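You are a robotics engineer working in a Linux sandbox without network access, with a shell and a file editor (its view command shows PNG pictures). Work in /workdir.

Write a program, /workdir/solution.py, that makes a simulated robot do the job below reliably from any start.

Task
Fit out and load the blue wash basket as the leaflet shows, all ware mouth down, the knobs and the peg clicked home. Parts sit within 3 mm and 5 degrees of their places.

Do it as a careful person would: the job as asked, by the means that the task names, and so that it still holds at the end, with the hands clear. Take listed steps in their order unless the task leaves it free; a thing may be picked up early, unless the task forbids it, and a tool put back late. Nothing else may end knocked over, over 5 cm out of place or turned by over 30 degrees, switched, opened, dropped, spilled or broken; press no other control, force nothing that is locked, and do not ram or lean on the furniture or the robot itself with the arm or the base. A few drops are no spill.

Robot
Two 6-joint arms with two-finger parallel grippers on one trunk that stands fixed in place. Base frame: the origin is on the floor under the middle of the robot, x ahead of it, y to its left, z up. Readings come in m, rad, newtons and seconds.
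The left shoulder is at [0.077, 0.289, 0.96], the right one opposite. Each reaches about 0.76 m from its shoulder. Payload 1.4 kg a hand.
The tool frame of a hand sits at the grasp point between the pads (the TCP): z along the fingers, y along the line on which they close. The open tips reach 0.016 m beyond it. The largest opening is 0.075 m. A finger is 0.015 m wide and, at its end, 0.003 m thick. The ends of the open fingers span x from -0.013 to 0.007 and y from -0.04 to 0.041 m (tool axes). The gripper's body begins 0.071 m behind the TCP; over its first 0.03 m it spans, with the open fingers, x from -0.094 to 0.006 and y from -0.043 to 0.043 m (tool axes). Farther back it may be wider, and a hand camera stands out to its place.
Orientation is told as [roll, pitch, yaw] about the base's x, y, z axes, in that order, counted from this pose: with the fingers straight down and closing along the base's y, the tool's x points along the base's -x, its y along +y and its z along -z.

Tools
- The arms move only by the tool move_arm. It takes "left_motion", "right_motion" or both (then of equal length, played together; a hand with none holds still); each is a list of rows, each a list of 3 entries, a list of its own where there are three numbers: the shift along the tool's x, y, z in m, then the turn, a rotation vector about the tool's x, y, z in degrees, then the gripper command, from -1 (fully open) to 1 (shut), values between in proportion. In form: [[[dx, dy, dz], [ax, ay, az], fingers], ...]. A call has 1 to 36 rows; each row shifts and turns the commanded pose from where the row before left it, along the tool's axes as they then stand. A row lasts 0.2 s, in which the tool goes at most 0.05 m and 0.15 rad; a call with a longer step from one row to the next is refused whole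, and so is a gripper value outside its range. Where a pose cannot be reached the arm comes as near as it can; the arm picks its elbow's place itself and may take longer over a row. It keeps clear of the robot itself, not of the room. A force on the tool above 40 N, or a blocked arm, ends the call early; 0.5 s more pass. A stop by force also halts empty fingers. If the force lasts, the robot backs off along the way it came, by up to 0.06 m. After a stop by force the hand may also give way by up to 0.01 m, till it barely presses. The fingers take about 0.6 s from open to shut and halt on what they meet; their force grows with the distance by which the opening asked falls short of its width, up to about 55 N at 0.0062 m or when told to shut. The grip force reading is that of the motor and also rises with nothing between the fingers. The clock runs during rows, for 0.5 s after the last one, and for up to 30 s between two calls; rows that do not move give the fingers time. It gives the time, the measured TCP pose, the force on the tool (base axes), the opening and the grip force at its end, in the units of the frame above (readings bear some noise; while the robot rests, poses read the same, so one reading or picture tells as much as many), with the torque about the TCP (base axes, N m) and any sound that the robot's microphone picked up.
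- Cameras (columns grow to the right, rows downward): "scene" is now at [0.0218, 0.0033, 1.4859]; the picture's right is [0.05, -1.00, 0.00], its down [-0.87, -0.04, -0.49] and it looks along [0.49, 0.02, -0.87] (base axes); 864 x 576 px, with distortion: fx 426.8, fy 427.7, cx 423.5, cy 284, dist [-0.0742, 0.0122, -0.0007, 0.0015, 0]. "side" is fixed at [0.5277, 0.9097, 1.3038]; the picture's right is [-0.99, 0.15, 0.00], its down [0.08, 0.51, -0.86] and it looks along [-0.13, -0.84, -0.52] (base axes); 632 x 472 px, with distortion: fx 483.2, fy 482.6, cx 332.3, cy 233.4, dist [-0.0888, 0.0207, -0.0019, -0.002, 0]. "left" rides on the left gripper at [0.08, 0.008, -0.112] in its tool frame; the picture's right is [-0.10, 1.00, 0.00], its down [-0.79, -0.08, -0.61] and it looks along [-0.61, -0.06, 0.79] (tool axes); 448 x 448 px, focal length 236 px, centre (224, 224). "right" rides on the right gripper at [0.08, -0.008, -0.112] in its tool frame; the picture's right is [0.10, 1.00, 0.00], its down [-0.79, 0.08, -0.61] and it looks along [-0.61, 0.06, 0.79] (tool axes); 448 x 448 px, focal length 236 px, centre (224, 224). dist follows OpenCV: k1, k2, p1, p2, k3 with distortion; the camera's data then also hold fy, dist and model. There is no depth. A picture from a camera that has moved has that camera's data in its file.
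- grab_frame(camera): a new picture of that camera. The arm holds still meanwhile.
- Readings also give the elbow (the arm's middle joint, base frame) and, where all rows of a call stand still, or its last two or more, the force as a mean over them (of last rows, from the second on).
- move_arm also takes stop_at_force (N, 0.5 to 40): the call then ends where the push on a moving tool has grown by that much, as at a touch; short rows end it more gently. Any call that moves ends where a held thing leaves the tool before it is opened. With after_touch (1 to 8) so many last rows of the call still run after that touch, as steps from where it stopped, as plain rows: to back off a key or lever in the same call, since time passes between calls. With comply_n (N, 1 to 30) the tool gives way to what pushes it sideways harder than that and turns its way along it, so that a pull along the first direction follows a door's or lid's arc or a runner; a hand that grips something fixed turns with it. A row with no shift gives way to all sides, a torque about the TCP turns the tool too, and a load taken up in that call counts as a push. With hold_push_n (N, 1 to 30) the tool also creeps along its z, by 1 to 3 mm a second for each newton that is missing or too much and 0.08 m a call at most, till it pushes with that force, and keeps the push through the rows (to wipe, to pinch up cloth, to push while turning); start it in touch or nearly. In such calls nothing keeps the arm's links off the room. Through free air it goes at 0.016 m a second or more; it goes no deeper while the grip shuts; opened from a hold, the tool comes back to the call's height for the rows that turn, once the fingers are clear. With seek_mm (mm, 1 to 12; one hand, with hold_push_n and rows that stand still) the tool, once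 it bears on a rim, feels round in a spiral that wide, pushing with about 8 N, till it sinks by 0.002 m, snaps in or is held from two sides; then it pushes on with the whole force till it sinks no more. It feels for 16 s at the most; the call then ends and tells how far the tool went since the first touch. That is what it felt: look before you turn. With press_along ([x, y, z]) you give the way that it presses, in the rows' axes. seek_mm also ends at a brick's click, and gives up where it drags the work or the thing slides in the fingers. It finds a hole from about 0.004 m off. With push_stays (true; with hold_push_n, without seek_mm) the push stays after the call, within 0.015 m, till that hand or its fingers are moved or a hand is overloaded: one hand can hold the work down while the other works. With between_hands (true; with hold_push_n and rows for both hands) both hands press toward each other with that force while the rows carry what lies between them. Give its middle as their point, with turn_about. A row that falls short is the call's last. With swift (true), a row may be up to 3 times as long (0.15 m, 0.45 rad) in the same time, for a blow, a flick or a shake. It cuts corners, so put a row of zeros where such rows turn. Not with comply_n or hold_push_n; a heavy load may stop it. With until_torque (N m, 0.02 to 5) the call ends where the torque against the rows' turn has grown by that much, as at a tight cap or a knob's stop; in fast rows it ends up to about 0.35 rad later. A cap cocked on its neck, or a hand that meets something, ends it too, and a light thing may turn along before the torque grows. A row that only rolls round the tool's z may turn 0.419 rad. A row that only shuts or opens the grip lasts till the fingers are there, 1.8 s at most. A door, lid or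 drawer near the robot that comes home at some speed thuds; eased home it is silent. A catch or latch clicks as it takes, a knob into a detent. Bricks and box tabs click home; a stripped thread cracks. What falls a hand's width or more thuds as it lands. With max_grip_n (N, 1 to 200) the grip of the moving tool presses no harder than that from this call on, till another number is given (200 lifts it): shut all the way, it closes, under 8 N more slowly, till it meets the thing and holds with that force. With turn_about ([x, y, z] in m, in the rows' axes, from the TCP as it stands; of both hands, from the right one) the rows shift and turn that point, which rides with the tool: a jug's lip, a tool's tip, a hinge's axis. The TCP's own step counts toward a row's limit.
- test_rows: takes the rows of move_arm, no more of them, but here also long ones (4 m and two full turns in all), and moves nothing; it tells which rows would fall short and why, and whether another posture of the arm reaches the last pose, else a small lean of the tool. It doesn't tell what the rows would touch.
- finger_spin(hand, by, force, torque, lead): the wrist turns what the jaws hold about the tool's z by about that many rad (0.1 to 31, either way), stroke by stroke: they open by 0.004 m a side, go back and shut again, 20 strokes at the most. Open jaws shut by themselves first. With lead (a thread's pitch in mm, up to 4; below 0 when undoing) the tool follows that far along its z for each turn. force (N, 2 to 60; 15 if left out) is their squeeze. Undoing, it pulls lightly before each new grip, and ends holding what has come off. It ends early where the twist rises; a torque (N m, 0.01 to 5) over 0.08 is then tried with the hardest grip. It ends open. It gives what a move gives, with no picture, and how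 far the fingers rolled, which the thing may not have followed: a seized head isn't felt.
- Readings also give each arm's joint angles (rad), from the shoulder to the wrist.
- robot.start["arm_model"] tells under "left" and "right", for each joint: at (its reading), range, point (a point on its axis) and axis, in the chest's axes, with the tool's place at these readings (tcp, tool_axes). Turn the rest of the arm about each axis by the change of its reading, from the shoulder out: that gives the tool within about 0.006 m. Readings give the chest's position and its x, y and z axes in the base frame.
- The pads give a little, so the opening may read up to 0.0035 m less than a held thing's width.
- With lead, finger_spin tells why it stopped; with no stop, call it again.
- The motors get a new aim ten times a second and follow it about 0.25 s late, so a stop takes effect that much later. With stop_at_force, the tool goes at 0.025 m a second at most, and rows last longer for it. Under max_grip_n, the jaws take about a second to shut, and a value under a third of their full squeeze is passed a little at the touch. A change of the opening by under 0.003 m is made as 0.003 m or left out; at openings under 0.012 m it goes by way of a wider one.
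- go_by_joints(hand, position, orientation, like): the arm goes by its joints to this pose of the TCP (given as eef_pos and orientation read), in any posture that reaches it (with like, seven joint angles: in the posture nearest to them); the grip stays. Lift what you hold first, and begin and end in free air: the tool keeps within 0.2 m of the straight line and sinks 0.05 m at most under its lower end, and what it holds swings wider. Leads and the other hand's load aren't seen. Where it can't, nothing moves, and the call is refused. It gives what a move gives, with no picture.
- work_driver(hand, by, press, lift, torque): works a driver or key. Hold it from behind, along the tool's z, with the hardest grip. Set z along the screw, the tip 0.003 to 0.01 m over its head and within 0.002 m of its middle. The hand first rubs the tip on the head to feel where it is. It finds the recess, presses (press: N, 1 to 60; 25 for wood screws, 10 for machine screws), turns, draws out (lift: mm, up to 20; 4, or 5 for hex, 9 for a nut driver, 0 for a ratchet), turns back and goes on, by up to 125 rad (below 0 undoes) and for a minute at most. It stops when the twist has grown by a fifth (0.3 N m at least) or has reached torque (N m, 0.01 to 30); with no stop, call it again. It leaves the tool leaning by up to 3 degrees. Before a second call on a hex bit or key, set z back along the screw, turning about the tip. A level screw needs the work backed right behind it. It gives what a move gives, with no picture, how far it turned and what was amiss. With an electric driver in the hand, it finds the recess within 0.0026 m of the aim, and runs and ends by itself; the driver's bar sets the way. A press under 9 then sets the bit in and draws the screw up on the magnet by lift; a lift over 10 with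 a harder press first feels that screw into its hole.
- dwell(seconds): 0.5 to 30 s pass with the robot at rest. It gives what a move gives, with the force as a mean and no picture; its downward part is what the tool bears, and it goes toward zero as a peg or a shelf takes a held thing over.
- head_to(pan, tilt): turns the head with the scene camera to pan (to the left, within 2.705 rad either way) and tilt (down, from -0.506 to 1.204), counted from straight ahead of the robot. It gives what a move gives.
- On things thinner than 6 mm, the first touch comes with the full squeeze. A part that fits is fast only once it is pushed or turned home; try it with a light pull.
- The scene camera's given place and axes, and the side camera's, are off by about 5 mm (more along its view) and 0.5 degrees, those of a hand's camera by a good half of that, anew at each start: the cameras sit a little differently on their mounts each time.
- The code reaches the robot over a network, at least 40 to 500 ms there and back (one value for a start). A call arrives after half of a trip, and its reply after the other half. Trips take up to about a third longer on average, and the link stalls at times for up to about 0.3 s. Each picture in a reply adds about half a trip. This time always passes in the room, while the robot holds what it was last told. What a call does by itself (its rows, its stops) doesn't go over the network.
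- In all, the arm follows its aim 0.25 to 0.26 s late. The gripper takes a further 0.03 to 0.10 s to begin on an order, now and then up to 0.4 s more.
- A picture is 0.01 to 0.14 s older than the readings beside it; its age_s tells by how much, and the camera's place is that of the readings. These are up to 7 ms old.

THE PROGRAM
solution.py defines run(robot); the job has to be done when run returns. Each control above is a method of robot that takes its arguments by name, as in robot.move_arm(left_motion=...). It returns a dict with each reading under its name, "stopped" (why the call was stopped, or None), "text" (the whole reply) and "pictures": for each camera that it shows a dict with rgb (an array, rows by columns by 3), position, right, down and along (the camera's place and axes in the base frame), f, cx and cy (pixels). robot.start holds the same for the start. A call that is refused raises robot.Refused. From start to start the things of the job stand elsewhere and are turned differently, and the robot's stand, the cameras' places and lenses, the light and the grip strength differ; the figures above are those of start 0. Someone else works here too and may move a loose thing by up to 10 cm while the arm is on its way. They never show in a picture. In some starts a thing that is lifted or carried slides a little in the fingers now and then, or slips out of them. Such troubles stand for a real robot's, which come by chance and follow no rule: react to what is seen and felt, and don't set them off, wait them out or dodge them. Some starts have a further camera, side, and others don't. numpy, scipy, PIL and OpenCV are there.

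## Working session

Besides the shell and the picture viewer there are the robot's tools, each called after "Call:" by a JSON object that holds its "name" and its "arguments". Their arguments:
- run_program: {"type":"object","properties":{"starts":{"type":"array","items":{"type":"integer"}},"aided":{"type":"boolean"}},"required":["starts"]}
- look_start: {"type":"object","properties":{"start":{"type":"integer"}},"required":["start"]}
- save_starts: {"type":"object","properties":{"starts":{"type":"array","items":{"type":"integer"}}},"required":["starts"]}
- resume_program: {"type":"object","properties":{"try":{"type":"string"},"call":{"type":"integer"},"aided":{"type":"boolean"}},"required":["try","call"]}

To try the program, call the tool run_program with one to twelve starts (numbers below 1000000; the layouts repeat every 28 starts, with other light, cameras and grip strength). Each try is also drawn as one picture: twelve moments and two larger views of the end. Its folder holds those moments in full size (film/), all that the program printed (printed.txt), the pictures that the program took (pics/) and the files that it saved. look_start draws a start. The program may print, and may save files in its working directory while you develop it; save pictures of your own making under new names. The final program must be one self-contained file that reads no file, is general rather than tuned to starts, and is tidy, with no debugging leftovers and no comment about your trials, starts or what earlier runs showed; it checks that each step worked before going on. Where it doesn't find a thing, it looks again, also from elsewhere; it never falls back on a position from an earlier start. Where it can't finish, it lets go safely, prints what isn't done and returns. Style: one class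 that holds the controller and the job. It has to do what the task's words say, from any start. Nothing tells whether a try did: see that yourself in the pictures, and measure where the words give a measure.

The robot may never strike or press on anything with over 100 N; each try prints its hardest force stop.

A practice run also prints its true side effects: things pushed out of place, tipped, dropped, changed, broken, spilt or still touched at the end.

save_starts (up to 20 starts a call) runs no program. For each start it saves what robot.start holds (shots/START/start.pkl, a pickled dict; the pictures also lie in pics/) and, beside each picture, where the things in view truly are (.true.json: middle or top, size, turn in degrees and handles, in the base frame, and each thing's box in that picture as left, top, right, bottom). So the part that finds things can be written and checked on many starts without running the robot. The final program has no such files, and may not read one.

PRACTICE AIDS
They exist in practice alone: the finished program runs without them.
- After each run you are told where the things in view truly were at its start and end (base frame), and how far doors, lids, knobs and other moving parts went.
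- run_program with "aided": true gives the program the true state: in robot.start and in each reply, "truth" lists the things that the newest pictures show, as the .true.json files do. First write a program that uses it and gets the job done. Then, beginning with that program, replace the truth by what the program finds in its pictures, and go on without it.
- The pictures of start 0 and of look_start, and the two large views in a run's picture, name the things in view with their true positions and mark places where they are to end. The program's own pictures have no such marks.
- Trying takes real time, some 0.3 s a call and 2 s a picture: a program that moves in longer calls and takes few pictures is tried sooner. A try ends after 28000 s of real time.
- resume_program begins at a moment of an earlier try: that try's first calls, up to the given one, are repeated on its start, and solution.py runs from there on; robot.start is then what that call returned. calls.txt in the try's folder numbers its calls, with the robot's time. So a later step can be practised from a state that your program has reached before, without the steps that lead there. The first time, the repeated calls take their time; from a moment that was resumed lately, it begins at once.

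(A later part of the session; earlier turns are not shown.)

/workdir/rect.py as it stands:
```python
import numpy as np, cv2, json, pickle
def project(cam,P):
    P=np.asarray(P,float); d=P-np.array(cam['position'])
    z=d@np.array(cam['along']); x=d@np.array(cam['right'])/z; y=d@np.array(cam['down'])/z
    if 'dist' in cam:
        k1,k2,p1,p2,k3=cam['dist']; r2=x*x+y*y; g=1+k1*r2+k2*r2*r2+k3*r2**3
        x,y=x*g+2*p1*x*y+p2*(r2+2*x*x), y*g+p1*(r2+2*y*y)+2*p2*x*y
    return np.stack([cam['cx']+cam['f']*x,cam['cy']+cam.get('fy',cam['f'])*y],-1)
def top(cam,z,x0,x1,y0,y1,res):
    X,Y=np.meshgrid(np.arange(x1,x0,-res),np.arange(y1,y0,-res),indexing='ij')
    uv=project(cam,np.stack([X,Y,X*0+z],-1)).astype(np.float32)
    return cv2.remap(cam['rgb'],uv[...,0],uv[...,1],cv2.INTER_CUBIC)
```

View /workdir/runs/004_start1/film.png

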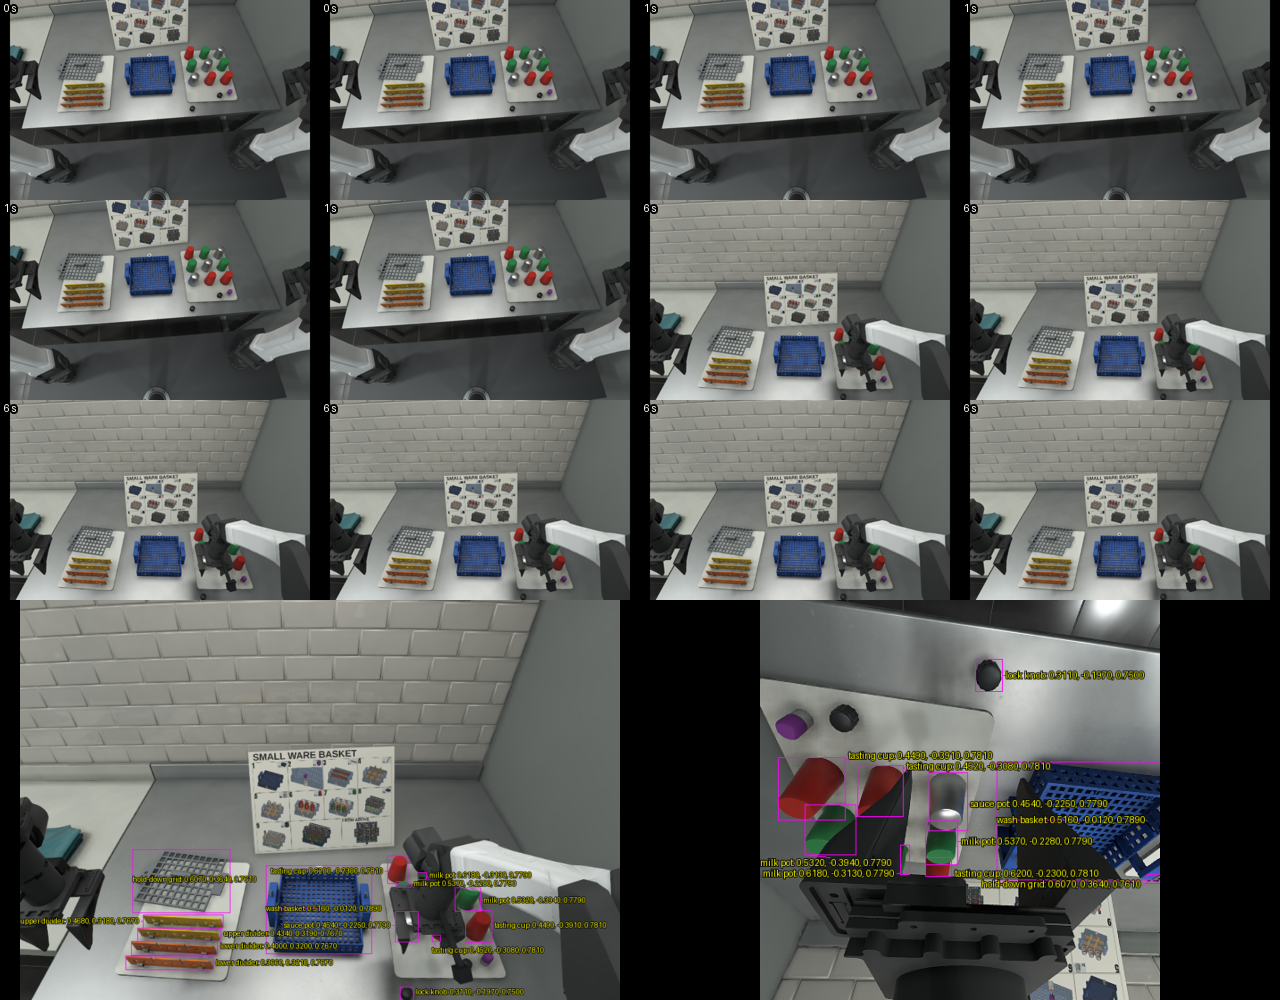

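```bash
cd /workdir; cat > kin.py <<'E'
import numpy as np, pickle
from scipy.spatial.transform import Rotation as Rot
d=pickle.load(open('shots/0/start.pkl','rb'))
for h in ('left','right'):
    m=d['arm_model'][h]
    def fk(q):
        R=np.eye(3); p=np.zeros(3); pts=[]; axs=[]
        for i in range(7):
            a=np.array(m['axis'][i]); c=np.array(m['point'][i])
            pts.append(R@c+p); axs.append(R@a)
            if not a.any(): continue
            Ri=Rot.from_rotvec(a/np.linalg.norm(a)*(q[i]-m['at'][i])).as_matrix()
            p=R@(c-Ri@c)+p; R=R@Ri
        return np.array(pts),np.array(axs),R@np.array(m['tcp'])+p,R@np.array(m['tool_axes']).T
    np.set_printoptions(precision=4,suppress=True)
    P,A,t,R=fk([0,0,0,np.pi/2,np.pi/2,np.pi/2,0])
    print(h);print(P);print(A);print(t);print(R)
for s in range(28):
    d=pickle.load(open(f'shots/{s}/start.pkl','rb')); print(s,d['chest position'],d['left_eef_pos'],d['right_eef_pos'],d['head pan, tilt'],d['arm_model']['left']['point'][0],d['pictures']['scene']['position'],d['pictures']['scene']['f'],d['pictures']['left']['f'],d['pictures']['side']['position'])
E
python3 kin.py
```

```text
left
[[ 0.06    0.3    -0.0409]
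 [ 0.08    0.3    -0.    ]
 [ 0.08    0.3    -0.    ]
 [ 0.08    0.3     0.264 ]
 [ 0.325   0.3     0.3241]
 [ 0.3645  0.3     0.25  ]
 [ 0.325   0.3     0.2148]]
[[ 0.      0.     -1.    ]
 [-0.      0.9999  0.    ]
 [ 0.      0.      0.    ]
 [-0.      0.9999 -0.    ]
 [-0.      0.9999  0.    ]
 [ 0.9999  0.      0.0002]
 [-0.0001  0.0001  1.    ]]
[0.281  0.2999 0.0837]
[[-1.     -0.0001  0.0001]
 [-0.      1.     -0.0001]
 [-0.0001 -0.0001 -1.    ]]
right
[[ 0.06   -0.3    -0.0409]
 [ 0.08   -0.3     0.    ]
 [ 0.08   -0.3     0.    ]
 [ 0.08   -0.3     0.264 ]
 [ 0.325  -0.3     0.324 ]
 [ 0.3645 -0.3     0.25  ]
 [ 0.325  -0.3     0.2147]]
[[ 0.      0.      1.    ]
 [ 0.0001  1.      0.    ]
 [ 0.      0.      0.    ]
 [ 0.0001  1.     -0.    ]
 [ 0.0001  1.     -0.    ]
 [-1.      0.0001  0.0001]
 [-0.     -0.0001 -1.    ]]
[ 0.281  -0.3001  0.0837]
[[-1.      0.0001 -0.    ]
 [ 0.0001  1.     -0.0001]
 [ 0.0001 -0.0001 -1.    ]]
0 [0.0001, -0.0, 0.96] [0.3194, 0.1021, 0.9734] [0.2481, -0.4818, 0.9981] [0.049, 1.056] [0.06, 0.3, -0.0409] [0.0218 0.0033 1.4859] 426.8 236.3 [0.5277 0.9097 1.3038]
1 [0.0, -0.0001, 0.9597] [0.2927, 0.4122, 0.9934] [0.2212, -0.5081, 0.9717] [-0.08, 1.119] [0.06, 0.3, -0.0409] [ 0.0172 -0.0051  1.4818] 482.6 236.3 [0.8408 0.8917 1.1977]
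2 [0.0, 0.0001, 0.96] [0.3455, 0.1925, 0.9732] [0.3204, -0.0953, 0.9746] [0.065, 0.909] [0.06, 0.3, -0.0409] [0.0311 0.005  1.4966] 420.6 236.3 [-0.1522  0.7731  1.296 ]
3 [0.0003, 0.0002, 0.9601] [0.3168, 0.1101, 0.9736] [0.2496, -0.4832, 0.9718] [0.009, 0.967] [0.06, 0.3, -0.0409] [0.0277 0.0006 1.4921] 466.3 236.3 [0.0016 0.9213 1.0943]
4 [0.0, -0.0001, 0.9601] [0.2671, 0.4556, 0.971] [0.312, -0.1167, 0.9733] [0.199, 1.031] [0.06, 0.3, -0.0409] [0.0221 0.0138 1.4875] 474.7 236.3 [0.7063 1.0009 1.2084]
5 [0.0001, -0.0, 0.9599] [0.3422, 0.1939, 0.9741] [0.3189, -0.0945, 0.9736] [0.304, 1.052] [0.06, 0.3, -0.0409] [0.0189 0.0204 1.4861] 434.7 236.3 [0.2902 0.9989 1.2478]
6 [-0.0, -0.0002, 0.9599] [0.3074, 0.1279, 0.9959] [0.3143, -0.1092, 0.9738] [0.286, 1.061] [0.06, 0.3, -0.0409] [0.0188 0.0191 1.4856] 406.7 236.3 [-0.0366  1.265   1.1391]
7 [-0.0, -0.0, 0.96] [0.2822, 0.1813, 1.0085] [0.2667, -0.0605, 1.0112] [0.262, 1.101] [0.06, 0.3, -0.0409] [0.0164 0.0167 1.4829] 375.7 236.3 [-0.0656  1.3007  1.2194]
8 [-0.0002, 0.0, 0.9599] [0.2925, 0.1581, 1.0044] [0.3119, -0.1164, 0.974] [0.209, 0.983] [0.06, 0.3, -0.0409] [0.0251 0.0151 1.491 ] 379.1 236.3 [0.1453 1.0021 1.1338]
9 [0.0, 0.0, 0.96] [0.2588, 0.0819, 1.0078] [0.2443, -0.4827, 1.0152] [0.016, 1.014] [0.06, 0.3, -0.0409] [0.0246 0.0011 1.4888] 423.5 236.3 [0.094  0.8097 1.3115]
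10 [0.0, 0.0002, 0.9602] [0.3044, 0.1354, 0.9739] [0.3201, -0.0951, 0.9744] [0.318, 1.101] [0.06, 0.3, -0.0409] [0.0155 0.0201 1.483 ] 419.0 236.3 [-0.0488  0.9805  1.2425]
11 [-0.0001, 0.0001, 0.96] [0.2918, 0.4175, 0.9717] [0.225, -0.5004, 1.0177] [0.106, 0.962] [0.06, 0.3, -0.0409] [0.0277 0.0079 1.4926] 446.2 236.3 [0.7355 0.9565 1.3256]
12 [-0.0001, -0.0001, 0.9599] [0.2933, 0.1588, 0.974] [0.3113, -0.1111, 0.9738] [0.253, 1.025] [0.06, 0.3, -0.0409] [0.0217 0.0175 1.488 ] 384.2 236.3 [0.3837 1.0555 1.3005]
13 [0.0, 0.0, 0.96] [0.2979, 0.147, 0.9969] [0.3145, -0.1076, 0.9739] [0.265, 1.056] [0.06, 0.3, -0.0409] [0.0194 0.0177 1.4858] 475.8 236.3 [-0.0602  1.3305  1.3383]
14 [-0.0001, -0.0001, 0.9598] [0.2757, 0.4434, 0.9704] [0.2488, -0.4829, 0.9724] [0.25, 0.944] [0.06, 0.3, -0.0409] [0.0268 0.0185 1.4939] 389.2 236.3 [0.7958 1.2124 1.4183]
15 [-0.0001, 0.0, 0.96] [0.3167, 0.111, 0.9734] [0.235, -0.4918, 1.0049] [0.042, 1.044] [0.06, 0.3, -0.0409] [0.0226 0.0029 1.4867] 492.6 236.3 [-0.0011  0.7842  1.1591]
16 [-0.0001, -0.0, 0.96] [0.2493, 0.4775, 0.972] [0.2485, -0.1096, 1.0218] [0.368, 0.953] [0.06, 0.3, -0.0409] [0.0235 0.0268 1.4933] 470.3 236.3 [0.426  1.4058 1.2614]
17 [0.0001, -0.0001, 0.9598] [0.29, 0.1648, 1.0315] [0.3113, -0.1185, 0.9739] [0.269, 1.056] [0.06, 0.3, -0.0409] [0.0194 0.018  1.4859] 453.7 236.3 [0.0302 0.9716 1.2301]
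18 [0.0, -0.0, 0.96] [0.3042, 0.1369, 0.9741] [0.2677, -0.0567, 0.9741] [0.192, 1.044] [0.06, 0.3, -0.0409] [0.0214 0.0132 1.4868] 406.6 236.3 [-0.0023  0.9388  1.1465]
19 [0.0, 0.0001, 0.96] [0.2941, 0.1615, 1.0122] [0.2681, -0.461, 0.9714] [0.187, 0.925] [0.06, 0.3, -0.0409] [0.0289 0.0142 1.4954] 483.0 236.3 [-0.0715  1.2436  1.4041]
20 [0.0001, -0.0001, 0.9602] [0.2791, 0.4352, 0.9698] [0.2422, -0.4857, 0.9706] [0.021, 0.96] [0.06, 0.3, -0.0409] [0.0281 0.0016 1.4927] 411.5 236.3 [0.751  0.9021 1.3084]
21 [0.0001, 0.0001, 0.9599] [0.2789, 0.439, 0.9714] [0.3308, -0.216, 0.9738] [-0.005, 0.843] [0.06, 0.3, -0.0409] [ 0.0349 -0.0004  1.5018] 478.7 236.3 [0.7326 1.3128 1.3848]
22 [-0.0001, -0.0001, 0.9601] [0.2644, 0.4629, 0.9708] [0.3079, -0.1262, 0.9736] [0.089, 0.979] [0.06, 0.3, -0.0409] [0.0265 0.0064 1.4912] 477.1 236.3 [0.5885 0.9705 1.2449]
23 [-0.0001, -0.0001, 0.9599] [0.2957, 0.4071, 0.9709] [0.2153, -0.5069, 1.0093] [0.117, 0.965] [0.06, 0.3, -0.0409] [0.0273 0.0086 1.4923] 451.4 236.3 [0.3527 0.9541 1.1655]
24 [0.0001, -0.0002, 0.9601] [0.3232, 0.2265, 1.0033] [0.3141, -0.11, 0.973] [0.257, 1.07] [0.06, 0.3, -0.0409] [0.0187 0.017  1.4849] 495.8 236.3 [-0.1137  0.9664  1.1307]
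25 [0.0, -0.0001, 0.9599] [0.2632, 0.4585, 0.9727] [0.3073, -0.1326, 0.9737] [0.187, 1.012] [0.06, 0.3, -0.0409] [0.0235 0.0132 1.489 ] 417.8 236.3 [0.4555 1.0173 1.2142]
26 [-0.0, 0.0001, 0.9601] [0.3434, 0.1939, 0.9734] [0.3065, -0.1299, 1.0122] [0.213, 0.983] [0.06, 0.3, -0.0409] [0.0251 0.0153 1.4911] 438.7 236.3 [0.0887 0.9637 1.0651]
27 [-0.0001, -0.0, 0.96] [0.2757, 0.1871, 1.0252] [0.2612, -0.0752, 0.997] [0.134, 1.0] [0.06, 0.3, -0.0409] [0.0248 0.0096 1.4898] 466.3 236.3 [0.1204 1.0033 1.1718]
```

```bash
cd /workdir; mkdir -p dev; cat > dev/base.py <<'E'
import numpy as np, time, pickle, cv2
from scipy.spatial.transform import Rotation as Rot
np.set_printoptions(precision=4,suppress=True,linewidth=200)
R0=np.diag([-1.,1,-1])
SIDE={'left':1,'right':-1}
def Rof(o): return Rot.from_euler('xyz',o).as_matrix()@R0
def rx(a): c,s=np.cos(a),np.sin(a); return np.array([[1,0,0],[0,c,-s],[0,s,c]])
def ry(a): c,s=np.cos(a),np.sin(a); return np.array([[c,0,s],[0,1,0],[-s,0,c]])
def rz(a): c,s=np.cos(a),np.sin(a); return np.array([[c,-s,0],[s,c,0],[0,0,1]])
rad=np.radians
def fk(h,q):
    s=SIDE[h]; a=-s*q[0]; A=rz(a)
    p=np.array([.06,.3*s,.96])+A@(np.array([.02,0,0])+ry(q[1])@[0,0,.264]+ry(q[1]+q[3]-np.pi/2)@[.245,0,.06]+ry(q[1]+q[3]+q[4]-np.pi)@[0,0,-.074])
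    R=A@ry(q[1]+q[3]+q[4]-np.pi)@rx(s*(q[5]-np.pi/2))@rz(s*q[6])
    return p+R@[-.044,0,-.1663],R@R0
def ik(h,p,R):
    s=SIDE[h]; G=R@R0
    w=np.asarray(p)-G@[-.044,0,-.1663]-[.06,.3*s,.96]
    a=np.arctan2(w[1],w[0]); M=rz(-a)@G
    phi=np.arctan2(M[0,2],M[2,2]); b=-np.arcsin(M[1,2]); c=np.arctan2(M[1,0],M[1,1])
    r=np.hypot(w[0],w[1])-.02+.074*np.sin(phi); z=w[2]+.074*np.cos(phi)
    L1,L2=.264,np.hypot(.245,.06); d=np.hypot(r,z)
    if d>L1+L2: return None
    e=np.arccos((d*d-L1*L1-L2*L2)/(2*L1*L2))
    q2=np.arctan2(r,z)-np.arctan2(L2*np.sin(e),L1+L2*np.cos(e))
    q4=e+np.arctan2(.06,.245)
    return np.array([-s*a,q2,0,q4,phi+np.pi-q2-q4,np.pi/2+s*b,s*c])
LO=np.array([-2.58,-1.53,-1,.3,-1.535,.035,-2.059]); HI=np.array([3.01,2.059,1,3.05,1.535,3.1,2.059])
def ok(h,p,R,m=.03):
    q=ik(h,p,R); return q is not None and (q>LO+m).all() and (q<HI-m).all()
def ori(yaw=0,tilt=0,side=0):
    return rz(rad(yaw))@ry(-rad(tilt))@rx(rad(side))@R0
CAM={h:np.array([.08,.008*s,-.112]) for h,s in SIDE.items()}
ALONG={h:np.array([-.61,-.06*s,.79]) for h,s in SIDE.items()}
class Arm:
    def __init__(s,robot):
        s.robot=robot; s.r=robot.start; s.log=[]
        s.cmd={h:s.pose(h) for h in SIDE}; s.g={h:-1 for h in SIDE}
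    def pose(s,h): return np.array(s.r[h+'_eef_pos']),Rof(s.r[h+'_orientation'])
    def rows(s,h,p,R,g=None,step=.03,turn=.13,frm=None):
        p0,R0_=frm or s.pose(h)
        rv=Rot.from_matrix(R0_.T@R).as_rotvec(); n=max(1,int(np.ceil(max(np.linalg.norm(p-p0)/step,np.linalg.norm(rv)/turn))))
        g=s.g[h] if g is None else g; s.g[h]=g
        out=[]
        for i in range(n):
            Ri=R0_@Rot.from_rotvec(rv*i/n).as_matrix()
            out.append([list(map(float,Ri.T@(p-p0)/n)),list(map(float,np.degrees(rv/n))),g])
        return out
    def call(s,h,rows,**k):
        while rows:
            s.r=s.robot.move_arm(**{h+'_motion':rows[:36]},**k); rows=rows[36:]
            if s.r['stopped']: print('STOP',s.r['stopped']); break
        return s.r
    def move(s,h,p,R,g=None,step=.03,**k):
        p=np.array(p,float)
        if not ok(h,p,R): print('unreachable?',p,ik(h,p,R))
        return s.call(h,s.rows(h,p,R,g,step),**k)
    def snap(s,c,tag=''):
        r=s.robot.grab_frame(camera=c); pic=r['pictures'][c]
        s.log.append(dict(cam=c,tag=tag,pic=pic,r={k:v for k,v in s.r.items() if k not in('pictures',)}))
        return pic
    def view(s,h,target,R,dist,off=(0,0)):
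        """put the camera so that target appears at off (tan units, right, up)"""
        al=ALONG[h]; dn=np.array([-.79,-.08*SIDE[h],-.61]); rt=np.array([-.1*SIDE[h],1,0])
        d=al+off[0]*rt-off[1]*dn; d/=np.linalg.norm(d)
        return np.array(target)-R@(CAM[h]+dist*d)
    def save(s): pickle.dump(s.log,open('log.pkl','wb'))
E
cat > dev/t1.py <<'E'
def run(robot):
    a=Arm(robot); h='right'
    def show(t):
        p,R=a.pose(h); print(t,p,np.array(a.r[h+'_orientation']),a.r[h+'_wrist_force'],a.r[h+'_joint angles'],a.r['clock'])
    a.move(h,[.4,-.2,.95],ori(10,15)); show('goal .4 -.2 .95')
    for i in range(2):
        a.call(h,[[[0,0,0],[0,0,0],-1]]); show('zero')
    for ax in range(3):
      for d in [.001]*5+[-.001]*8+[.003,.003,-.003,-.003,.01,-.01]:
        v=np.zeros(3); v[ax]=d; p0=a.pose(h)[0]
        a.call(h,[[list(a.pose(h)[1].T@v),[0,0,0],-1]]); print(ax,d,(a.pose(h)[0]-p0)*1000,a.r[h+'_orientation'],a.r[h+'_wrist_force'])
    show('end')
    # leaflet
    for (y,z) in [(-.1,.93),(.05,.93),(.05,.84),(-.1,.84)]:
        R=ori(25,20); T=np.array([.80+(z-.84)*.4,y,z]); p=a.view(h,T,R,.25,(0,.25))
        print(p); a.move(h,p,R); a.snap(h,'leaf')
    a.save()
E
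cat dev/base.py dev/t1.py > solution.py; python3 -c "
from dev.base import *
from rect import *
d=pickle.load(open('shots/1/start.pkl','rb'))
for h in SIDE:
    q=d[h+'_joint angles']; print(q,fk(h,q)[0],d[h+'_eef_pos'],ik(h,d[h+'_eef_pos'],Rof(d[h+'_orientation'])))
    q=np.array([.3,.4,0,1.2,.5,1.1,.7]); print(ik(h,*fk(h,q)))
a=Arm.__new__(Arm)
for (y,z) in [(-.1,.93),(.05,.93),(.05,.84),(-.1,.84)]:
    R=ori(25,20); T=np.array([.80+(z-.84)*.4,y,z]); p=a.view('right',T,R,.25,(0,.25)); print(p,ik('right',p,R))
"

```

```text
[-0.377, 0.105, 0.0, 1.663, 1.377, 1.585, -0.374] [0.293  0.4121 0.9935] [0.2927, 0.4122, 0.9934] [-0.3779  0.1048  0.      1.6636  1.3772  1.5853 -0.3729]
[0.3 0.4 0.  1.2 0.5 1.1 0.7]
[-0.785, 0.07, 0.0, 1.785, 1.278, 1.583, -0.778] [ 0.2215 -0.5079  0.9721] [0.2212, -0.5081, 0.9717] [-0.7859  0.0713  0.      1.7854  1.2779  1.5836 -0.779 ]
[0.3 0.4 0.  1.2 0.5 1.1 0.7]
[ 0.7833 -0.1264  1.0329] None
[0.7833 0.0236 1.0329] None
[0.7473 0.0236 0.9429] None
[ 0.7473 -0.1264  0.9429] None
```

```bash
cd /workdir; sed -i 's/R=ori(25,20); T=np.array(\[.80+(z-.84)\*.4,y,z\]); p=a.view(h,T,R,.25,(0,.25))/R=ori(15,48); T=np.array([.77+(z-.84)*.55,y,z]); p=a.view(h,T,R,.25,(0,.3))/; s/\[(-.1,.93),(.05,.93),(.05,.84),(-.1,.84)\]/[(-.13,.92),(-.03,.92),(.06,.92),(.06,.82),(-.03,.82),(-.13,.82)]/' dev/t1.py; cat dev/base.py dev/t1.py > solution.py; python3 -c "
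from dev.base import *
a=Arm.__new__(Arm)
for (y,z) in [(-.13,.92),(-.03,.92),(.06,.92),(.06,.82),(-.03,.82),(-.13,.82)]:
    R=ori(15,48); T=np.array([.77+(z-.84)*.55,y,z]); p=a.view('right',T,R,.25,(0,.3)); print(p,ik('right',p,R),p+R@CAM['right'])
"

```

```text
[ 0.721  -0.1556  0.9942] None [ 0.591  -0.1987  1.0096]
[ 0.721  -0.0556  0.9942] None [ 0.591  -0.0987  1.0096]
[0.721  0.0344 0.9942] None [ 0.591  -0.0087  1.0096]
[0.666  0.0344 0.8942] None [ 0.536  -0.0087  0.9096]
[ 0.666  -0.0556  0.8942] [0.4038 1.0825 0.     0.7122 0.5141 1.6761 0.0954] [ 0.536  -0.0987  0.9096]
[ 0.666  -0.1556  0.8942] [ 0.229   0.8873  0.      1.0792  0.3376  1.5464 -0.0219] [ 0.536  -0.1987  0.9096]
```

```bash
cd /workdir; python3 - <<'E'
s=open('dev/t1.py').read()
i=s.index('    # leaflet')
s=s[:i]+'''    for p,R in [([.63,-.16,.97],ori(10,55)),([.63,-.06,.97],ori(10,55)),([.62,.0,.97],ori(20,55)),([.63,.02,.90],ori(20,55)),([.65,-.05,.90],ori(10,52)),([.66,-.15,.90],ori(10,50))]:
        a.move(h,p,R); a.snap(h,'leaf')
    a.save()
'''
open('dev/t1.py','w').write(s)
E
cat dev/base.py dev/t1.py > solution.py
```

```text
(no output)
```

Call:
{"name": "run_program", "arguments": {"starts": [1]}}

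```text
start 1: the program ran to its end; ended at 58 s after 72 calls; force stops 0; side effects: none; picture: runs/005_start1/film.png
truly, at the start (base frame, m): wash basket middle [0.516, -0.012, 0.789], turned 89.0 degrees; lower divider middle [0.366, 0.321, 0.767], turned -92.0 degrees; upper divider middle [0.434, 0.319, 0.767], turned -92.0 degrees; lower divider middle [0.4, 0.32, 0.767], turned -92.0 degrees; upper divider middle [0.468, 0.318, 0.767], turned -92.0 degrees; sauce pot middle [0.535, -0.311, 0.779], turned -92.0 degrees; sauce pot middle [0.454, -0.225, 0.779], turned -92.0 degrees; sauce pot middle [0.615, -0.396, 0.779], turned -92.0 degrees; tasting cup middle [0.449, -0.391, 0.781], turned -92.0 degrees; tasting cup middle [0.62, -0.23, 0.781], turned -92.0 degrees; tasting cup middle [0.452, -0.308, 0.781], turned -92.0 degrees; milk pot middle [0.532, -0.394, 0.779], turned -92.0 degrees; milk pot middle [0.537, -0.228, 0.779], turned -92.0 degrees; milk pot middle [0.618, -0.313, 0.779], turned -92.0 degrees; hold-down grid middle [0.607, 0.364, 0.761], turned 82.0 degrees; lock knob middle [0.311, -0.197, 0.75], turned -31.0 degrees
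truly, at the end (base frame, m): wash basket middle [0.516, -0.012, 0.789], turned 89.0 degrees; lower divider middle [0.366, 0.321, 0.767], turned -92.0 degrees; upper divider middle [0.434, 0.319, 0.767], turned -92.0 degrees; lower divider middle [0.4, 0.32, 0.767], turned -92.0 degrees; upper divider middle [0.468, 0.318, 0.767], turned -92.0 degrees; sauce pot middle [0.535, -0.311, 0.779], turned -92.0 degrees; sauce pot middle [0.454, -0.225, 0.779], turned -92.0 degrees; sauce pot middle [0.615, -0.396, 0.779], turned -92.0 degrees; tasting cup middle [0.449, -0.391, 0.781], turned -92.0 degrees; tasting cup middle [0.62, -0.23, 0.781], turned -92.0 degrees; tasting cup middle [0.452, -0.308, 0.781], turned -92.0 degrees; milk pot middle [0.532, -0.394, 0.779], turned -92.0 degrees; milk pot middle [0.537, -0.228, 0.779], turned -92.0 degrees; milk pot middle [0.618, -0.313, 0.779], turned -92.0 degrees; hold-down grid middle [0.607, 0.364, 0.761], turned 82.0 degrees; lock knob middle [0.311, -0.197, 0.75], turned -31.0 degrees
57, 0.176] [1.2, 0.9, 0.1]
1 0.001 [-0.3  0.8  0.2] [0.005, -0.257, 0.176] [1.3, 0.1, -0.1]
1 0.001 [-0.4  1.2  0. ] [0.005, -0.257, 0.176] [0.3, -0.7, -0.3]
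1 0.001 [-0.2  1.1 -0.2] [0.005, -0.257, 0.176] [0.8, 0.0, 0.2]
1 -0.001 [ 0.1 -0.2  0. ] [0.005, -0.257, 0.176] [0.8, 0.2, -0.6]
1 -0.001 [ 0.4 -0.8  0.2] [0.005, -0.257, 0.175] [-0.1, 0.0, 0.0]
1 -0.001 [ 0.2 -0.4  0. ] [0.005, -0.257, 0.175] [1.4, 0.0, 0.2]
1 -0.001 [-0.3 -0.3 -0.1] [0.004, -0.257, 0.173] [1.0, 0.6, -0.1]
1 -0.001 [ 0.  -0.2  0. ] [0.004, -0.257, 0.173] [-0.3, 0.4, 0.8]
1 -0.001 [ 0.1 -1.1  0.5] [0.004, -0.257, 0.173] [-0.1, 0.5, 0.1]
1 -0.001 [ 0.1 -0.9  0.3] [0.004, -0.259, 0.173] [1.0, 0.5, 0.5]
1 -0.001 [ 0.  -0.5 -0.2] [0.004, -0.259, 0.173] [0.5, -0.6, 0.4]
1 0.003 [0.  0.5 0.1] [0.004, -0.259, 0.174] [0.5, -0.6, -0.1]
1 0.003 [-0.6  1.2  0. ] [0.004, -0.259, 0.174] [1.1, -0.5, -0.9]
1 -0.003 [ 0.2 -0.8  0. ] [0.004, -0.259, 0.173] [-0.1, -0.3, 0.5]
1 -0.003 [-0.7 -1.8 -1.1] [0.002, -0.253, 0.175] [0.7, -0.2, 0.4]
1 0.01 [-1.8  5.7  0.1] [0.002, -0.255, 0.175] [-0.5, 0.0, -0.6]
1 -0.01 [ 1.7 -5.3  0. ] [0.0, -0.255, 0.175] [-0.3, -0.4, -0.2]
2 0.001 [0.  0.  0.1] [0.0, -0.255, 0.173] [-0.4, 0.6, 0.2]
2 0.001 [ 0.3 -1.   0.1] [0.0, -0.255, 0.173] [0.9, -1.3, -0.9]
2 0.001 [-0.5 -0.2  0. ] [-0.002, -0.253, 0.173] [-0.6, 0.0, -0.4]
2 0.001 [-0.9 -0.7  0.3] [-0.002, -0.248, 0.172] [-1.2, 1.0, -0.7]
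2 0.001 [-0.8 -0.1  0.1] [-0.002, -0.246, 0.172] [-0.2, 0.1, -1.0]
2 -0.001 [0.  0.  0.1] [-0.002, -0.246, 0.172] [0.3, 0.2, -0.9]
2 -0.001 [0.1 0.  0. ] [-0.002, -0.246, 0.172] [0.4, -0.2, -1.1]
2 -0.001 [0.1 0.  0. ] [-0.002, -0.246, 0.172] [0.7, -0.1, 0.0]
2 -0.001 [ 0.  -0.1  0. ] [-0.002, -0.248, 0.172] [0.0, 0.4, -0.7]
2 -0.001 [0.5 0.1 0. ] [-0.002, -0.25, 0.173] [1.2, 0.0, 0.5]
2 -0.001 [ 0.6 -0.1  0.1] [-0.002, -0.251, 0.173] [1.1, 0.1, -0.4]
2 -0.001 [1.1 0.4 0. ] [-0.002, -0.255, 0.173] [0.6, 0.4, 0.4]
2 -0.001 [ 0.1 -0.3 -1.1] [-0.002, -0.257, 0.173] [1.1, 0.9, 1.3]
2 0.003 [-0.7  0.1 -0.4] [-0.002, -0.255, 0.173] [0.3, -0.2, -0.5]
2 0.003 [-1.  -1.   0.2] [-0.001, -0.248, 0.173] [-0.6, 0.6, -0.5]
2 -0.003 [ 0.   0.  -0.1] [-0.001, -0.248, 0.173] [0.2, 1.0, -0.1]
2 -0.003 [ 1.7  0.5 -0.4] [-0.002, -0.255, 0.173] [0.2, 0.3, -0.3]
2 0.01 [-2.8 -0.7  3.3] [-0.004, -0.242, 0.174] [-0.7, 0.7, 0.2]
2 -0.01 [ 3.6  1.2 -2.4] [-0.002, -0.26, 0.173] [1.6, 1.0, 0.6]
end [ 0.3977 -0.2017  0.9479] [-0.002 -0.26   0.173] [1.6, 1.0, 0.6] [0.283, 0.236, 0.0, 1.676, 0.972, 1.6, 0.106] 49.0
```

```bash
cd /workdir; head -26 runs/005_start1/printed.txt; ls runs/005_start1; cat > mont.py <<'E'
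import sys,glob,cv2,numpy as np
def mont(fs,out,cols=3,sc=1.0,rot=True,crop=None):
    ims=[]
    for f in fs:
        im=cv2.imread(f) if isinstance(f,str) else f
        if isinstance(f,str) and im.shape[0]==448:
            if crop: im=im[crop[0]:crop[1],crop[2]:crop[3]]
            if rot: im=im[::-1,::-1]
        im=cv2.resize(im,None,fx=sc,fy=sc,interpolation=cv2.INTER_CUBIC)
        if isinstance(f,str): cv2.putText(im,f.split('/')[-1][:-4],(5,15),0,.5,(0,255,255),1)
        ims.append(im)
    H=max(i.shape[0] for i in ims); W=max(i.shape[1] for i in ims)
    ims=[cv2.copyMakeBorder(i,0,H-i.shape[0],0,W-i.shape[1],cv2.BORDER_CONSTANT) for i in ims]
    while len(ims)%cols: ims.append(ims[0]*0)
    cv2.imwrite(out,np.vstack([np.hstack(ims[i:i+cols]) for i in range(0,len(ims),cols)]))
if __name__=='__main__':
    mont(sys.argv[4:],sys.argv[1],int(sys.argv[2]),float(sys.argv[3]),crop=(0,330,0,448))
E
python3 mont.py v/a.png 2 2 $(ls runs/005_start1/pics/0[1-9]*right.png)
```

```text
goal .4 -.2 .95 [ 0.3947 -0.2023  0.9503] [ 0.005 -0.253  0.176] [-2.4, 0.1, -0.1] [0.281, 0.229, 0.0, 1.674, 0.986, 1.592, 0.101] 3.1
zero [ 0.395  -0.2019  0.9501] [ 0.005 -0.253  0.176] [-0.5, -0.2, -0.4] [0.281, 0.23, 0.0, 1.672, 0.986, 1.592, 0.101] 3.9
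zero [ 0.3951 -0.2019  0.9501] [ 0.005 -0.253  0.176] [-1.2, -0.4, 0.3] [0.281, 0.23, 0.0, 1.672, 0.986, 1.592, 0.101] 4.7
0 0.001 [ 0.8  0.1 -0.3] [0.005, -0.253, 0.176] [-1.0, 0.2, -0.4]
0 0.001 [1.3 0.3 0.6] [0.005, -0.255, 0.176] [-0.7, -0.6, 0.2]
0 0.001 [1.2 0.  0.1] [0.005, -0.255, 0.176] [-0.9, -0.3, -0.2]
0 0.001 [1.2 0.4 1.1] [0.007, -0.26, 0.176] [-1.6, -0.4, -0.6]
0 0.001 [ 0.9  0.5 -0.5] [0.007, -0.26, 0.176] [-0.8, -1.2, -0.1]
0 -0.001 [0.1 0.  0. ] [0.007, -0.26, 0.176] [-0.2, 0.0, -0.3]
0 -0.001 [-0.2  0.3  0. ] [0.007, -0.26, 0.176] [0.3, 0.0, 0.4]
0 -0.001 [0. 0. 0.] [0.007, -0.26, 0.176] [-0.6, -0.1, -0.9]
0 -0.001 [ 0.   0.  -0.1] [0.007, -0.26, 0.176] [0.3, -0.7, -0.3]
0 -0.001 [-0.4  0.1 -0.4] [0.007, -0.258, 0.176] [1.7, 0.7, 0.2]
0 -0.001 [-0.8 -0.4 -1.4] [0.007, -0.257, 0.176] [0.2, -0.8, 0.6]
0 -0.001 [-0.9  0.5 -0.3] [0.005, -0.255, 0.176] [0.6, -0.2, 0.1]
0 -0.001 [-1.  -0.2 -1. ] [0.005, -0.253, 0.176] [1.5, -0.3, 0.5]
0 0.003 [0.1 0.1 0. ] [0.005, -0.253, 0.176] [-0.5, 0.4, -0.1]
0 0.003 [ 0.2 -0.2  0.2] [0.005, -0.253, 0.176] [-0.8, -0.9, 0.1]
0 -0.003 [-0.1  0.   0. ] [0.005, -0.255, 0.176] [1.2, -1.1, -0.1]
0 -0.003 [-0.5  0.2  0. ] [0.005, -0.255, 0.175] [1.3, -0.3, 0.9]
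0 0.01 [6.5 1.  2.7] [0.005, -0.264, 0.173] [-1.4, -0.5, -0.9]
0 -0.01 [-5.1 -0.6 -3.5] [0.006, -0.253, 0.175] [0.9, 1.0, 0.3]
1 0.001 [-0.1  0.2  1. ] [0.005, -0.257, 0.176] [0.8, -0.7, 0.8]
1 0.001 [-0.5  1.6 -0.1] [0.005, -0.257, 0.176] [1.2, 0.9, 0.1]
1 0.001 [-0.3  0.8  0.2] [0.005, -0.257, 0.176] [1.3, 0.1, -0.1]
1 0.001 [-0.4  1.2  0. ] [0.005, -0.257, 0.176] [0.3, -0.7, -0.3]
calls.txt
film
film.png
log.pkl
pics
printed.txt
solution.py
```

View /workdir/v/a.png

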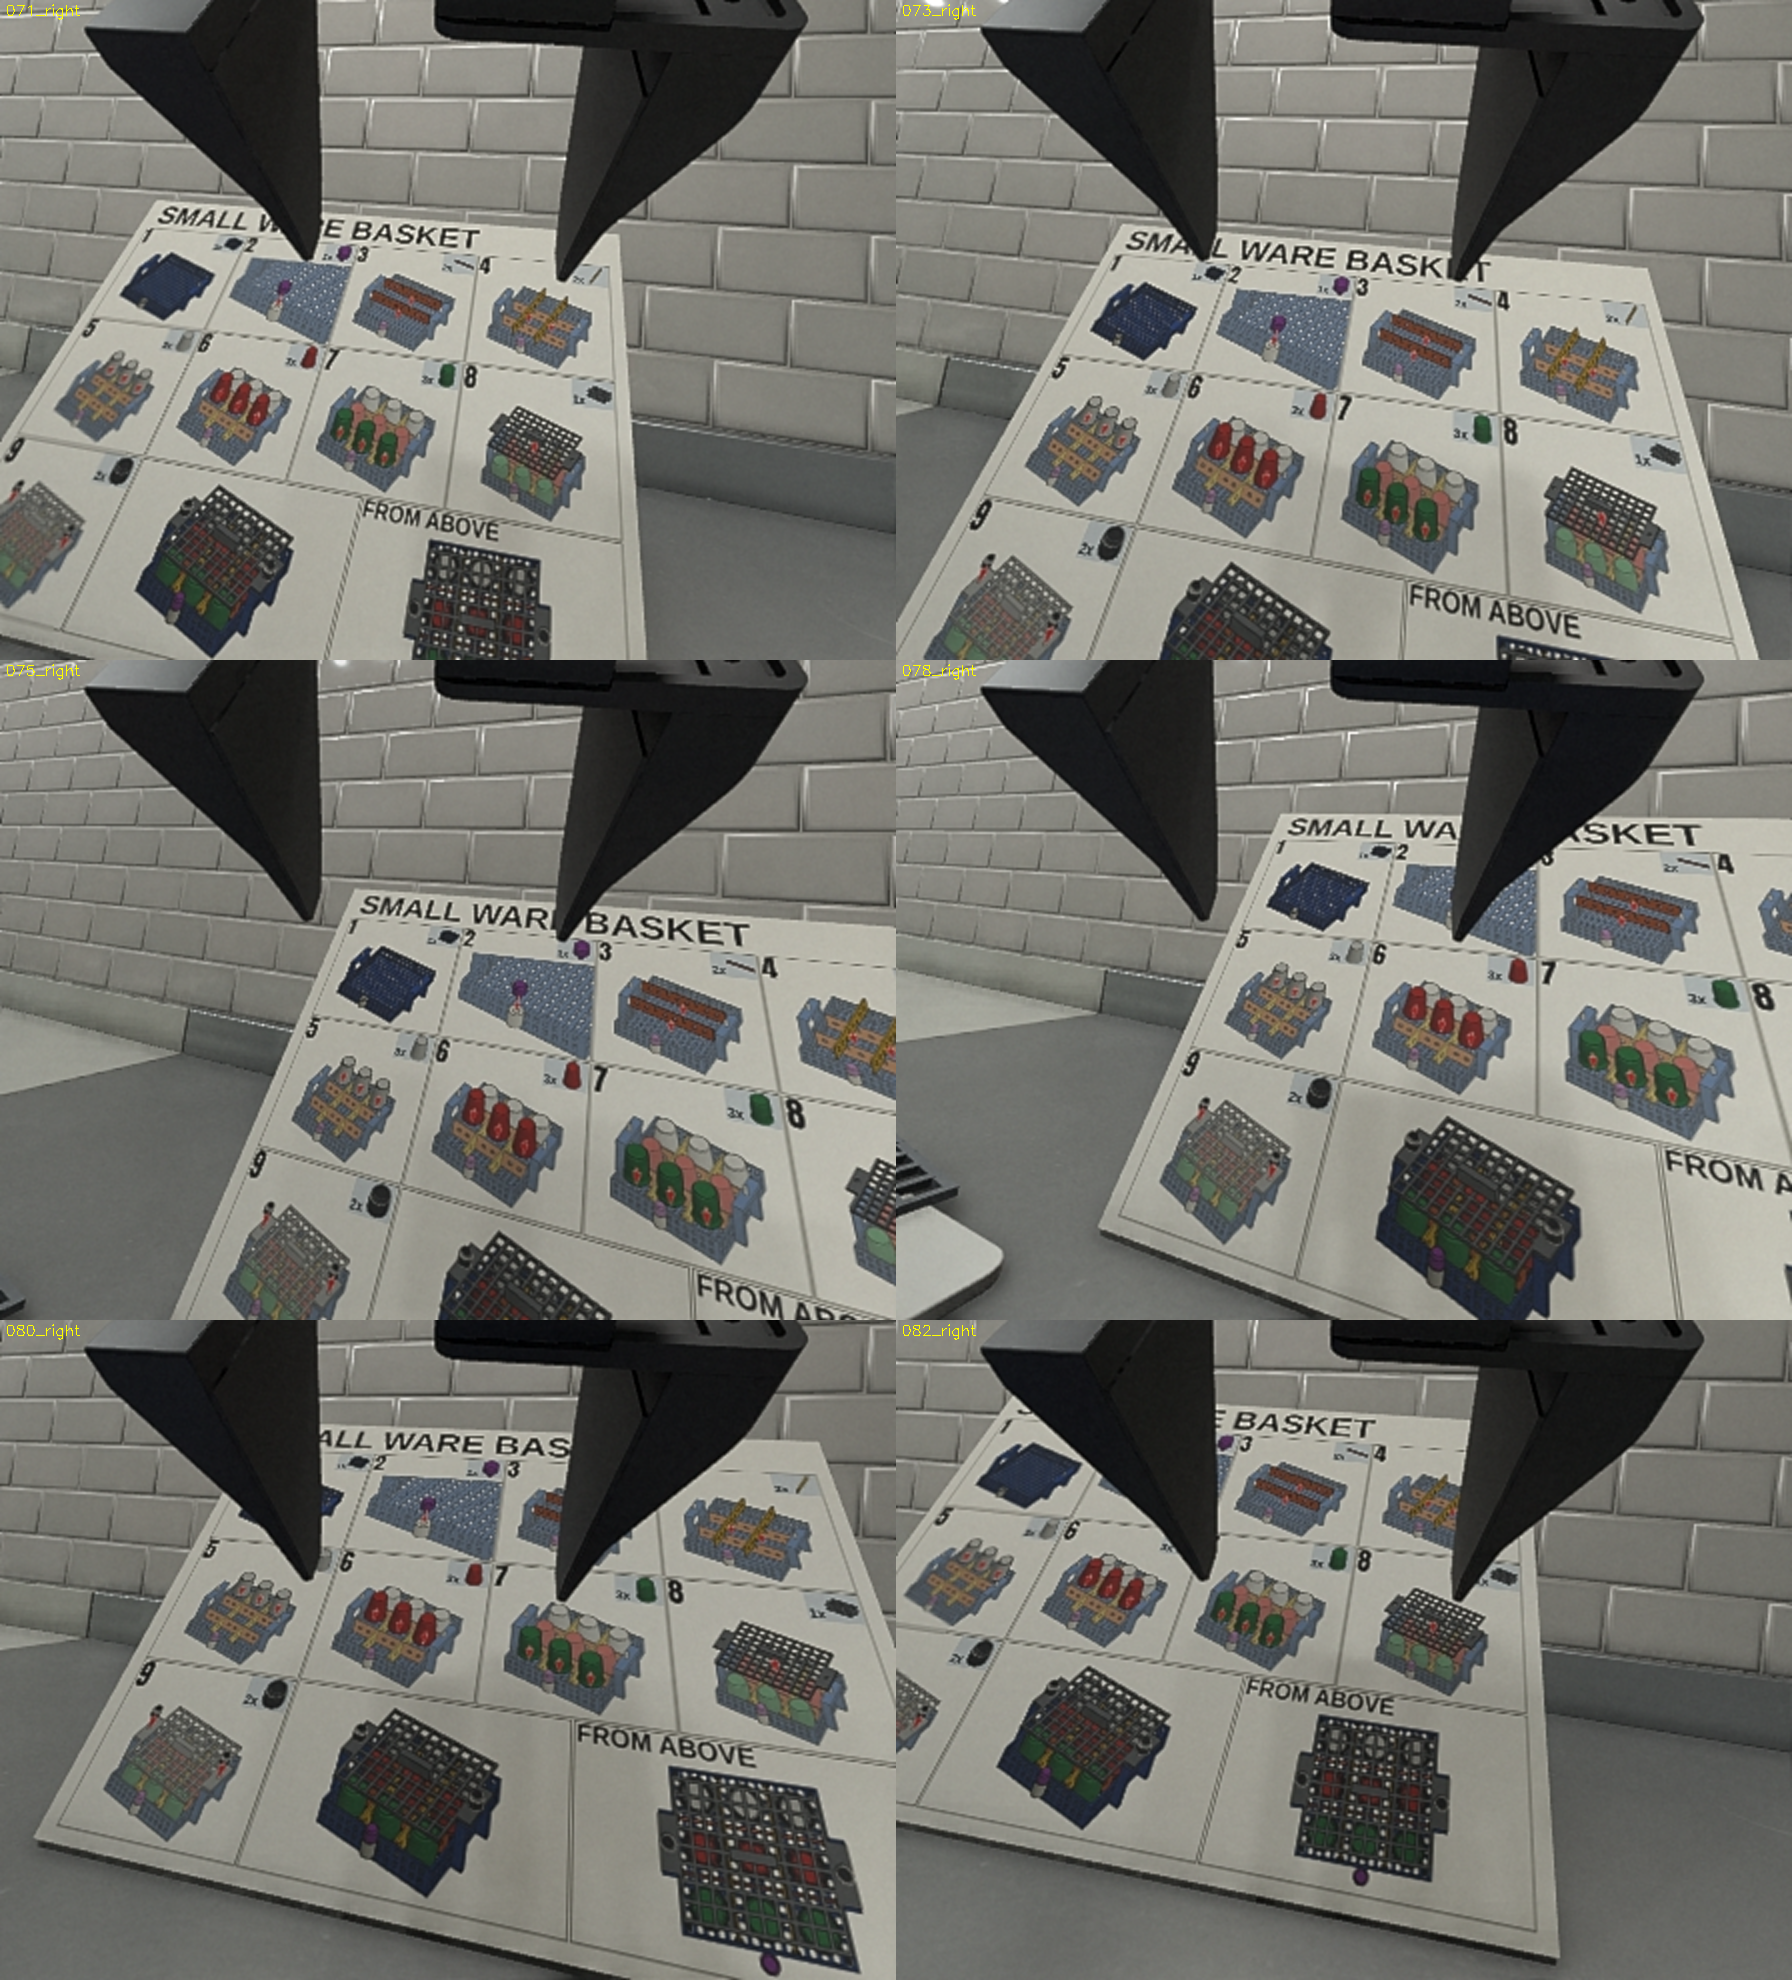

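```bash
cd /workdir; python3 - <<'E'
s=open('dev/base.py').read()
s=s.replace("p0,R0_=frm or s.pose(h)","p0,R0_=frm or s.cmd[h]; s.cmd[h]=(p,R)")
s=s.replace("print('STOP',s.r['stopped']); break","print('STOP',s.r['stopped']); s.cmd[h]=s.pose(h); break")
open('dev/base.py','w').write(s)
E
cat > dev/t2.py <<'E'
R_=[([.42,-.05,.90],(20,0,0)),([.50,-.02,.92],(10,20,0)),([.52,-.0,.88],(0,20,0)),([.47,-.0,.87],(0,5,0)),([.48,.0,.88],(45,15,0)),([.46,.0,.88],(80,10,0)),([.46,-.05,.88],(90,0,-15)),([.47,.03,.88],(60,20,0)),([.44,-.06,.87],(-45,0,10)),([.44,-.10,.87],(-80,0,10)),([.40,-.04,.85],(0,15,0)),([.52,-.0,.96],(20,25,0)),
([.38,-.2,.90],(0,0,0)),([.35,-.2,.80],(0,0,0)),([.33,-.2,.79],(0,30,0)),([.36,-.36,.85],(0,0,0)),([.35,-.36,.82],(0,30,0)),([.44,-.30,.90],(0,10,0)),([.55,-.30,.92],(0,20,0))]
L_=[([.40,.32,.90],(0,0,0)),([.40,.32,.84],(0,10,0)),([.36,.32,.83],(0,30,0)),([.36,.40,.82],(0,25,0)),([.36,.24,.82],(0,25,0)),([.40,.32,.84],(-90,0,0)),([.40,.25,.83],(-70,0,0)),([.40,.38,.83],(70,0,0)),([.48,.32,.86],(0,10,0)),([.60,.36,.88],(0,30,0)),([.62,.34,.84],(0,30,0)),([.60,.42,.84],(0,30,0)),([.60,.27,.84],(0,30,0)),([.58,.34,.94],(0,30,0)),
([.46,.1,.92],(-30,15,0)),([.46,.0,.88],(-60,15,0)),([.46,.0,.88],(-90,10,15)),([.46,-.06,.88],(-70,25,0)),([.56,.03,.88],(-40,25,0)),([.45,.07,.88],(45,0,-15))]
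def run(robot):
    a=Arm(robot)
    robot.head_to(pan=0,tilt=1.0); a.snap('scene')
    for h,L in (('right',R_),('left',L_)):
        home=a.cmd[h]
        for p,o in L:
            a.move(h,p,ori(*o)); a.snap(h,str((p,o)))
        a.move(h,a.cmd[h][0]+[0,0,.05],a.cmd[h][1]); a.move(h,*home)
    a.save()
E
cat dev/base.py dev/t2.py > solution.py; python3 -c "
from solution import *
for h,L in (('right',R_),('left',L_)):
    for p,o in L:
        if not ok(h,p,ori(*o)): print(h,p,o,ik(h,p,ori(*o)))
"
```

```text
right [0.52, -0.0, 0.88] (0, 20, 0) None
right [0.47, -0.0, 0.87] (0, 5, 0) None
right [0.52, -0.0, 0.96] (20, 25, 0) None
```

```bash
cd /workdir; sed -i 's/(\[.52,-.0,.88\],(0,20,0))/([.52,-.0,.88],(10,25,0))/; s/(\[.47,-.0,.87\],(0,5,0))/([.46,-.02,.87],(10,10,0))/; s/(\[.52,-.0,.96\],(20,25,0))/([.50,-.02,.96],(20,25,0))/' dev/t2.py; cat dev/base.py dev/t2.py > solution.py
```

```text
(no output)
```

Call:
{"name": "run_program", "arguments": {"starts": [1]}}

```text
start 1: the program ran to its end; ended at 85 s after 84 calls; force stops 0; side effects: none; picture: runs/006_start1/film.png
truly, at the start (base frame, m): wash basket middle [0.516, -0.012, 0.789], turned 89.0 degrees; lower divider middle [0.366, 0.321, 0.767], turned -92.0 degrees; upper divider middle [0.434, 0.319, 0.767], turned -92.0 degrees; lower divider middle [0.4, 0.32, 0.767], turned -92.0 degrees; upper divider middle [0.468, 0.318, 0.767], turned -92.0 degrees; sauce pot middle [0.535, -0.311, 0.779], turned -92.0 degrees; sauce pot middle [0.454, -0.225, 0.779], turned -92.0 degrees; sauce pot middle [0.615, -0.396, 0.779], turned -92.0 degrees; tasting cup middle [0.449, -0.391, 0.781], turned -92.0 degrees; tasting cup middle [0.62, -0.23, 0.781], turned -92.0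 degrees; tasting cup middle [0.452, -0.308, 0.781], turned -92.0 degrees; milk pot middle [0.532, -0.394, 0.779], turned -92.0 degrees; milk pot middle [0.537, -0.228, 0.779], turned -92.0 degrees; milk pot middle [0.618, -0.313, 0.779], turned -92.0 degrees; hold-down grid middle [0.607, 0.364, 0.761], turned 82.0 degrees; lock knob middle [0.311, -0.197, 0.75], turned -31.0 degrees
truly, at the end (base frame, m): wash basket middle [0.516, -0.012, 0.789], turned 89.0 degrees; lower divider middle [0.366, 0.321, 0.767], turned -92.0 degrees; upper divider middle [0.434, 0.319, 0.767], turned -92.0 degrees; lower divider middle [0.4, 0.32, 0.767], turned -92.0 degrees; upper divider middle [0.468, 0.318, 0.767], turned -92.0 degrees; sauce pot middle [0.535, -0.311, 0.779], turned -92.0 degrees; sauce pot middle [0.454, -0.225, 0.779], turned -92.0 degrees; sauce pot middle [0.615, -0.396, 0.779], turned -92.0 degrees; tasting cup middle [0.449, -0.391, 0.781], turned -92.0 degrees; tasting cup middle [0.62, -0.23, 0.781], turned -92.0 degrees; tasting cup middle [0.452, -0.308, 0.781], turned -92.0 degrees; milk pot middle [0.532, -0.394, 0.779], turned -92.0 degrees; milk pot middle [0.537, -0.228, 0.779], turned -92.0 degrees; milk pot middle [0.618, -0.313, 0.779], turned -92.0 degrees; hold-down grid middle [0.607, 0.364, 0.761], turned 82.0 degrees; lock knob middle [0.323, -0.112, 0.75], turned -33.0 degrees
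```

```bash
cd /workdir; F=($(ls runs/006_start1/pics/0*right.png | tail -n +2)); python3 mont.py v/a.png 2 2 ${F[@]:0:6};  python3 mont.py v/b.png 2 2 ${F[@]:6:6}; python3 mont.py v/c.png 2 2 ${F[@]:12:6}; F=($(ls runs/006_start1/pics/0*left.png | tail -n +2)); python3 mont.py v/d.png 2 2 ${F[@]:0:6};  python3 mont.py v/e.png 2 2 ${F[@]:7:6};
```

```text
(no output)
```

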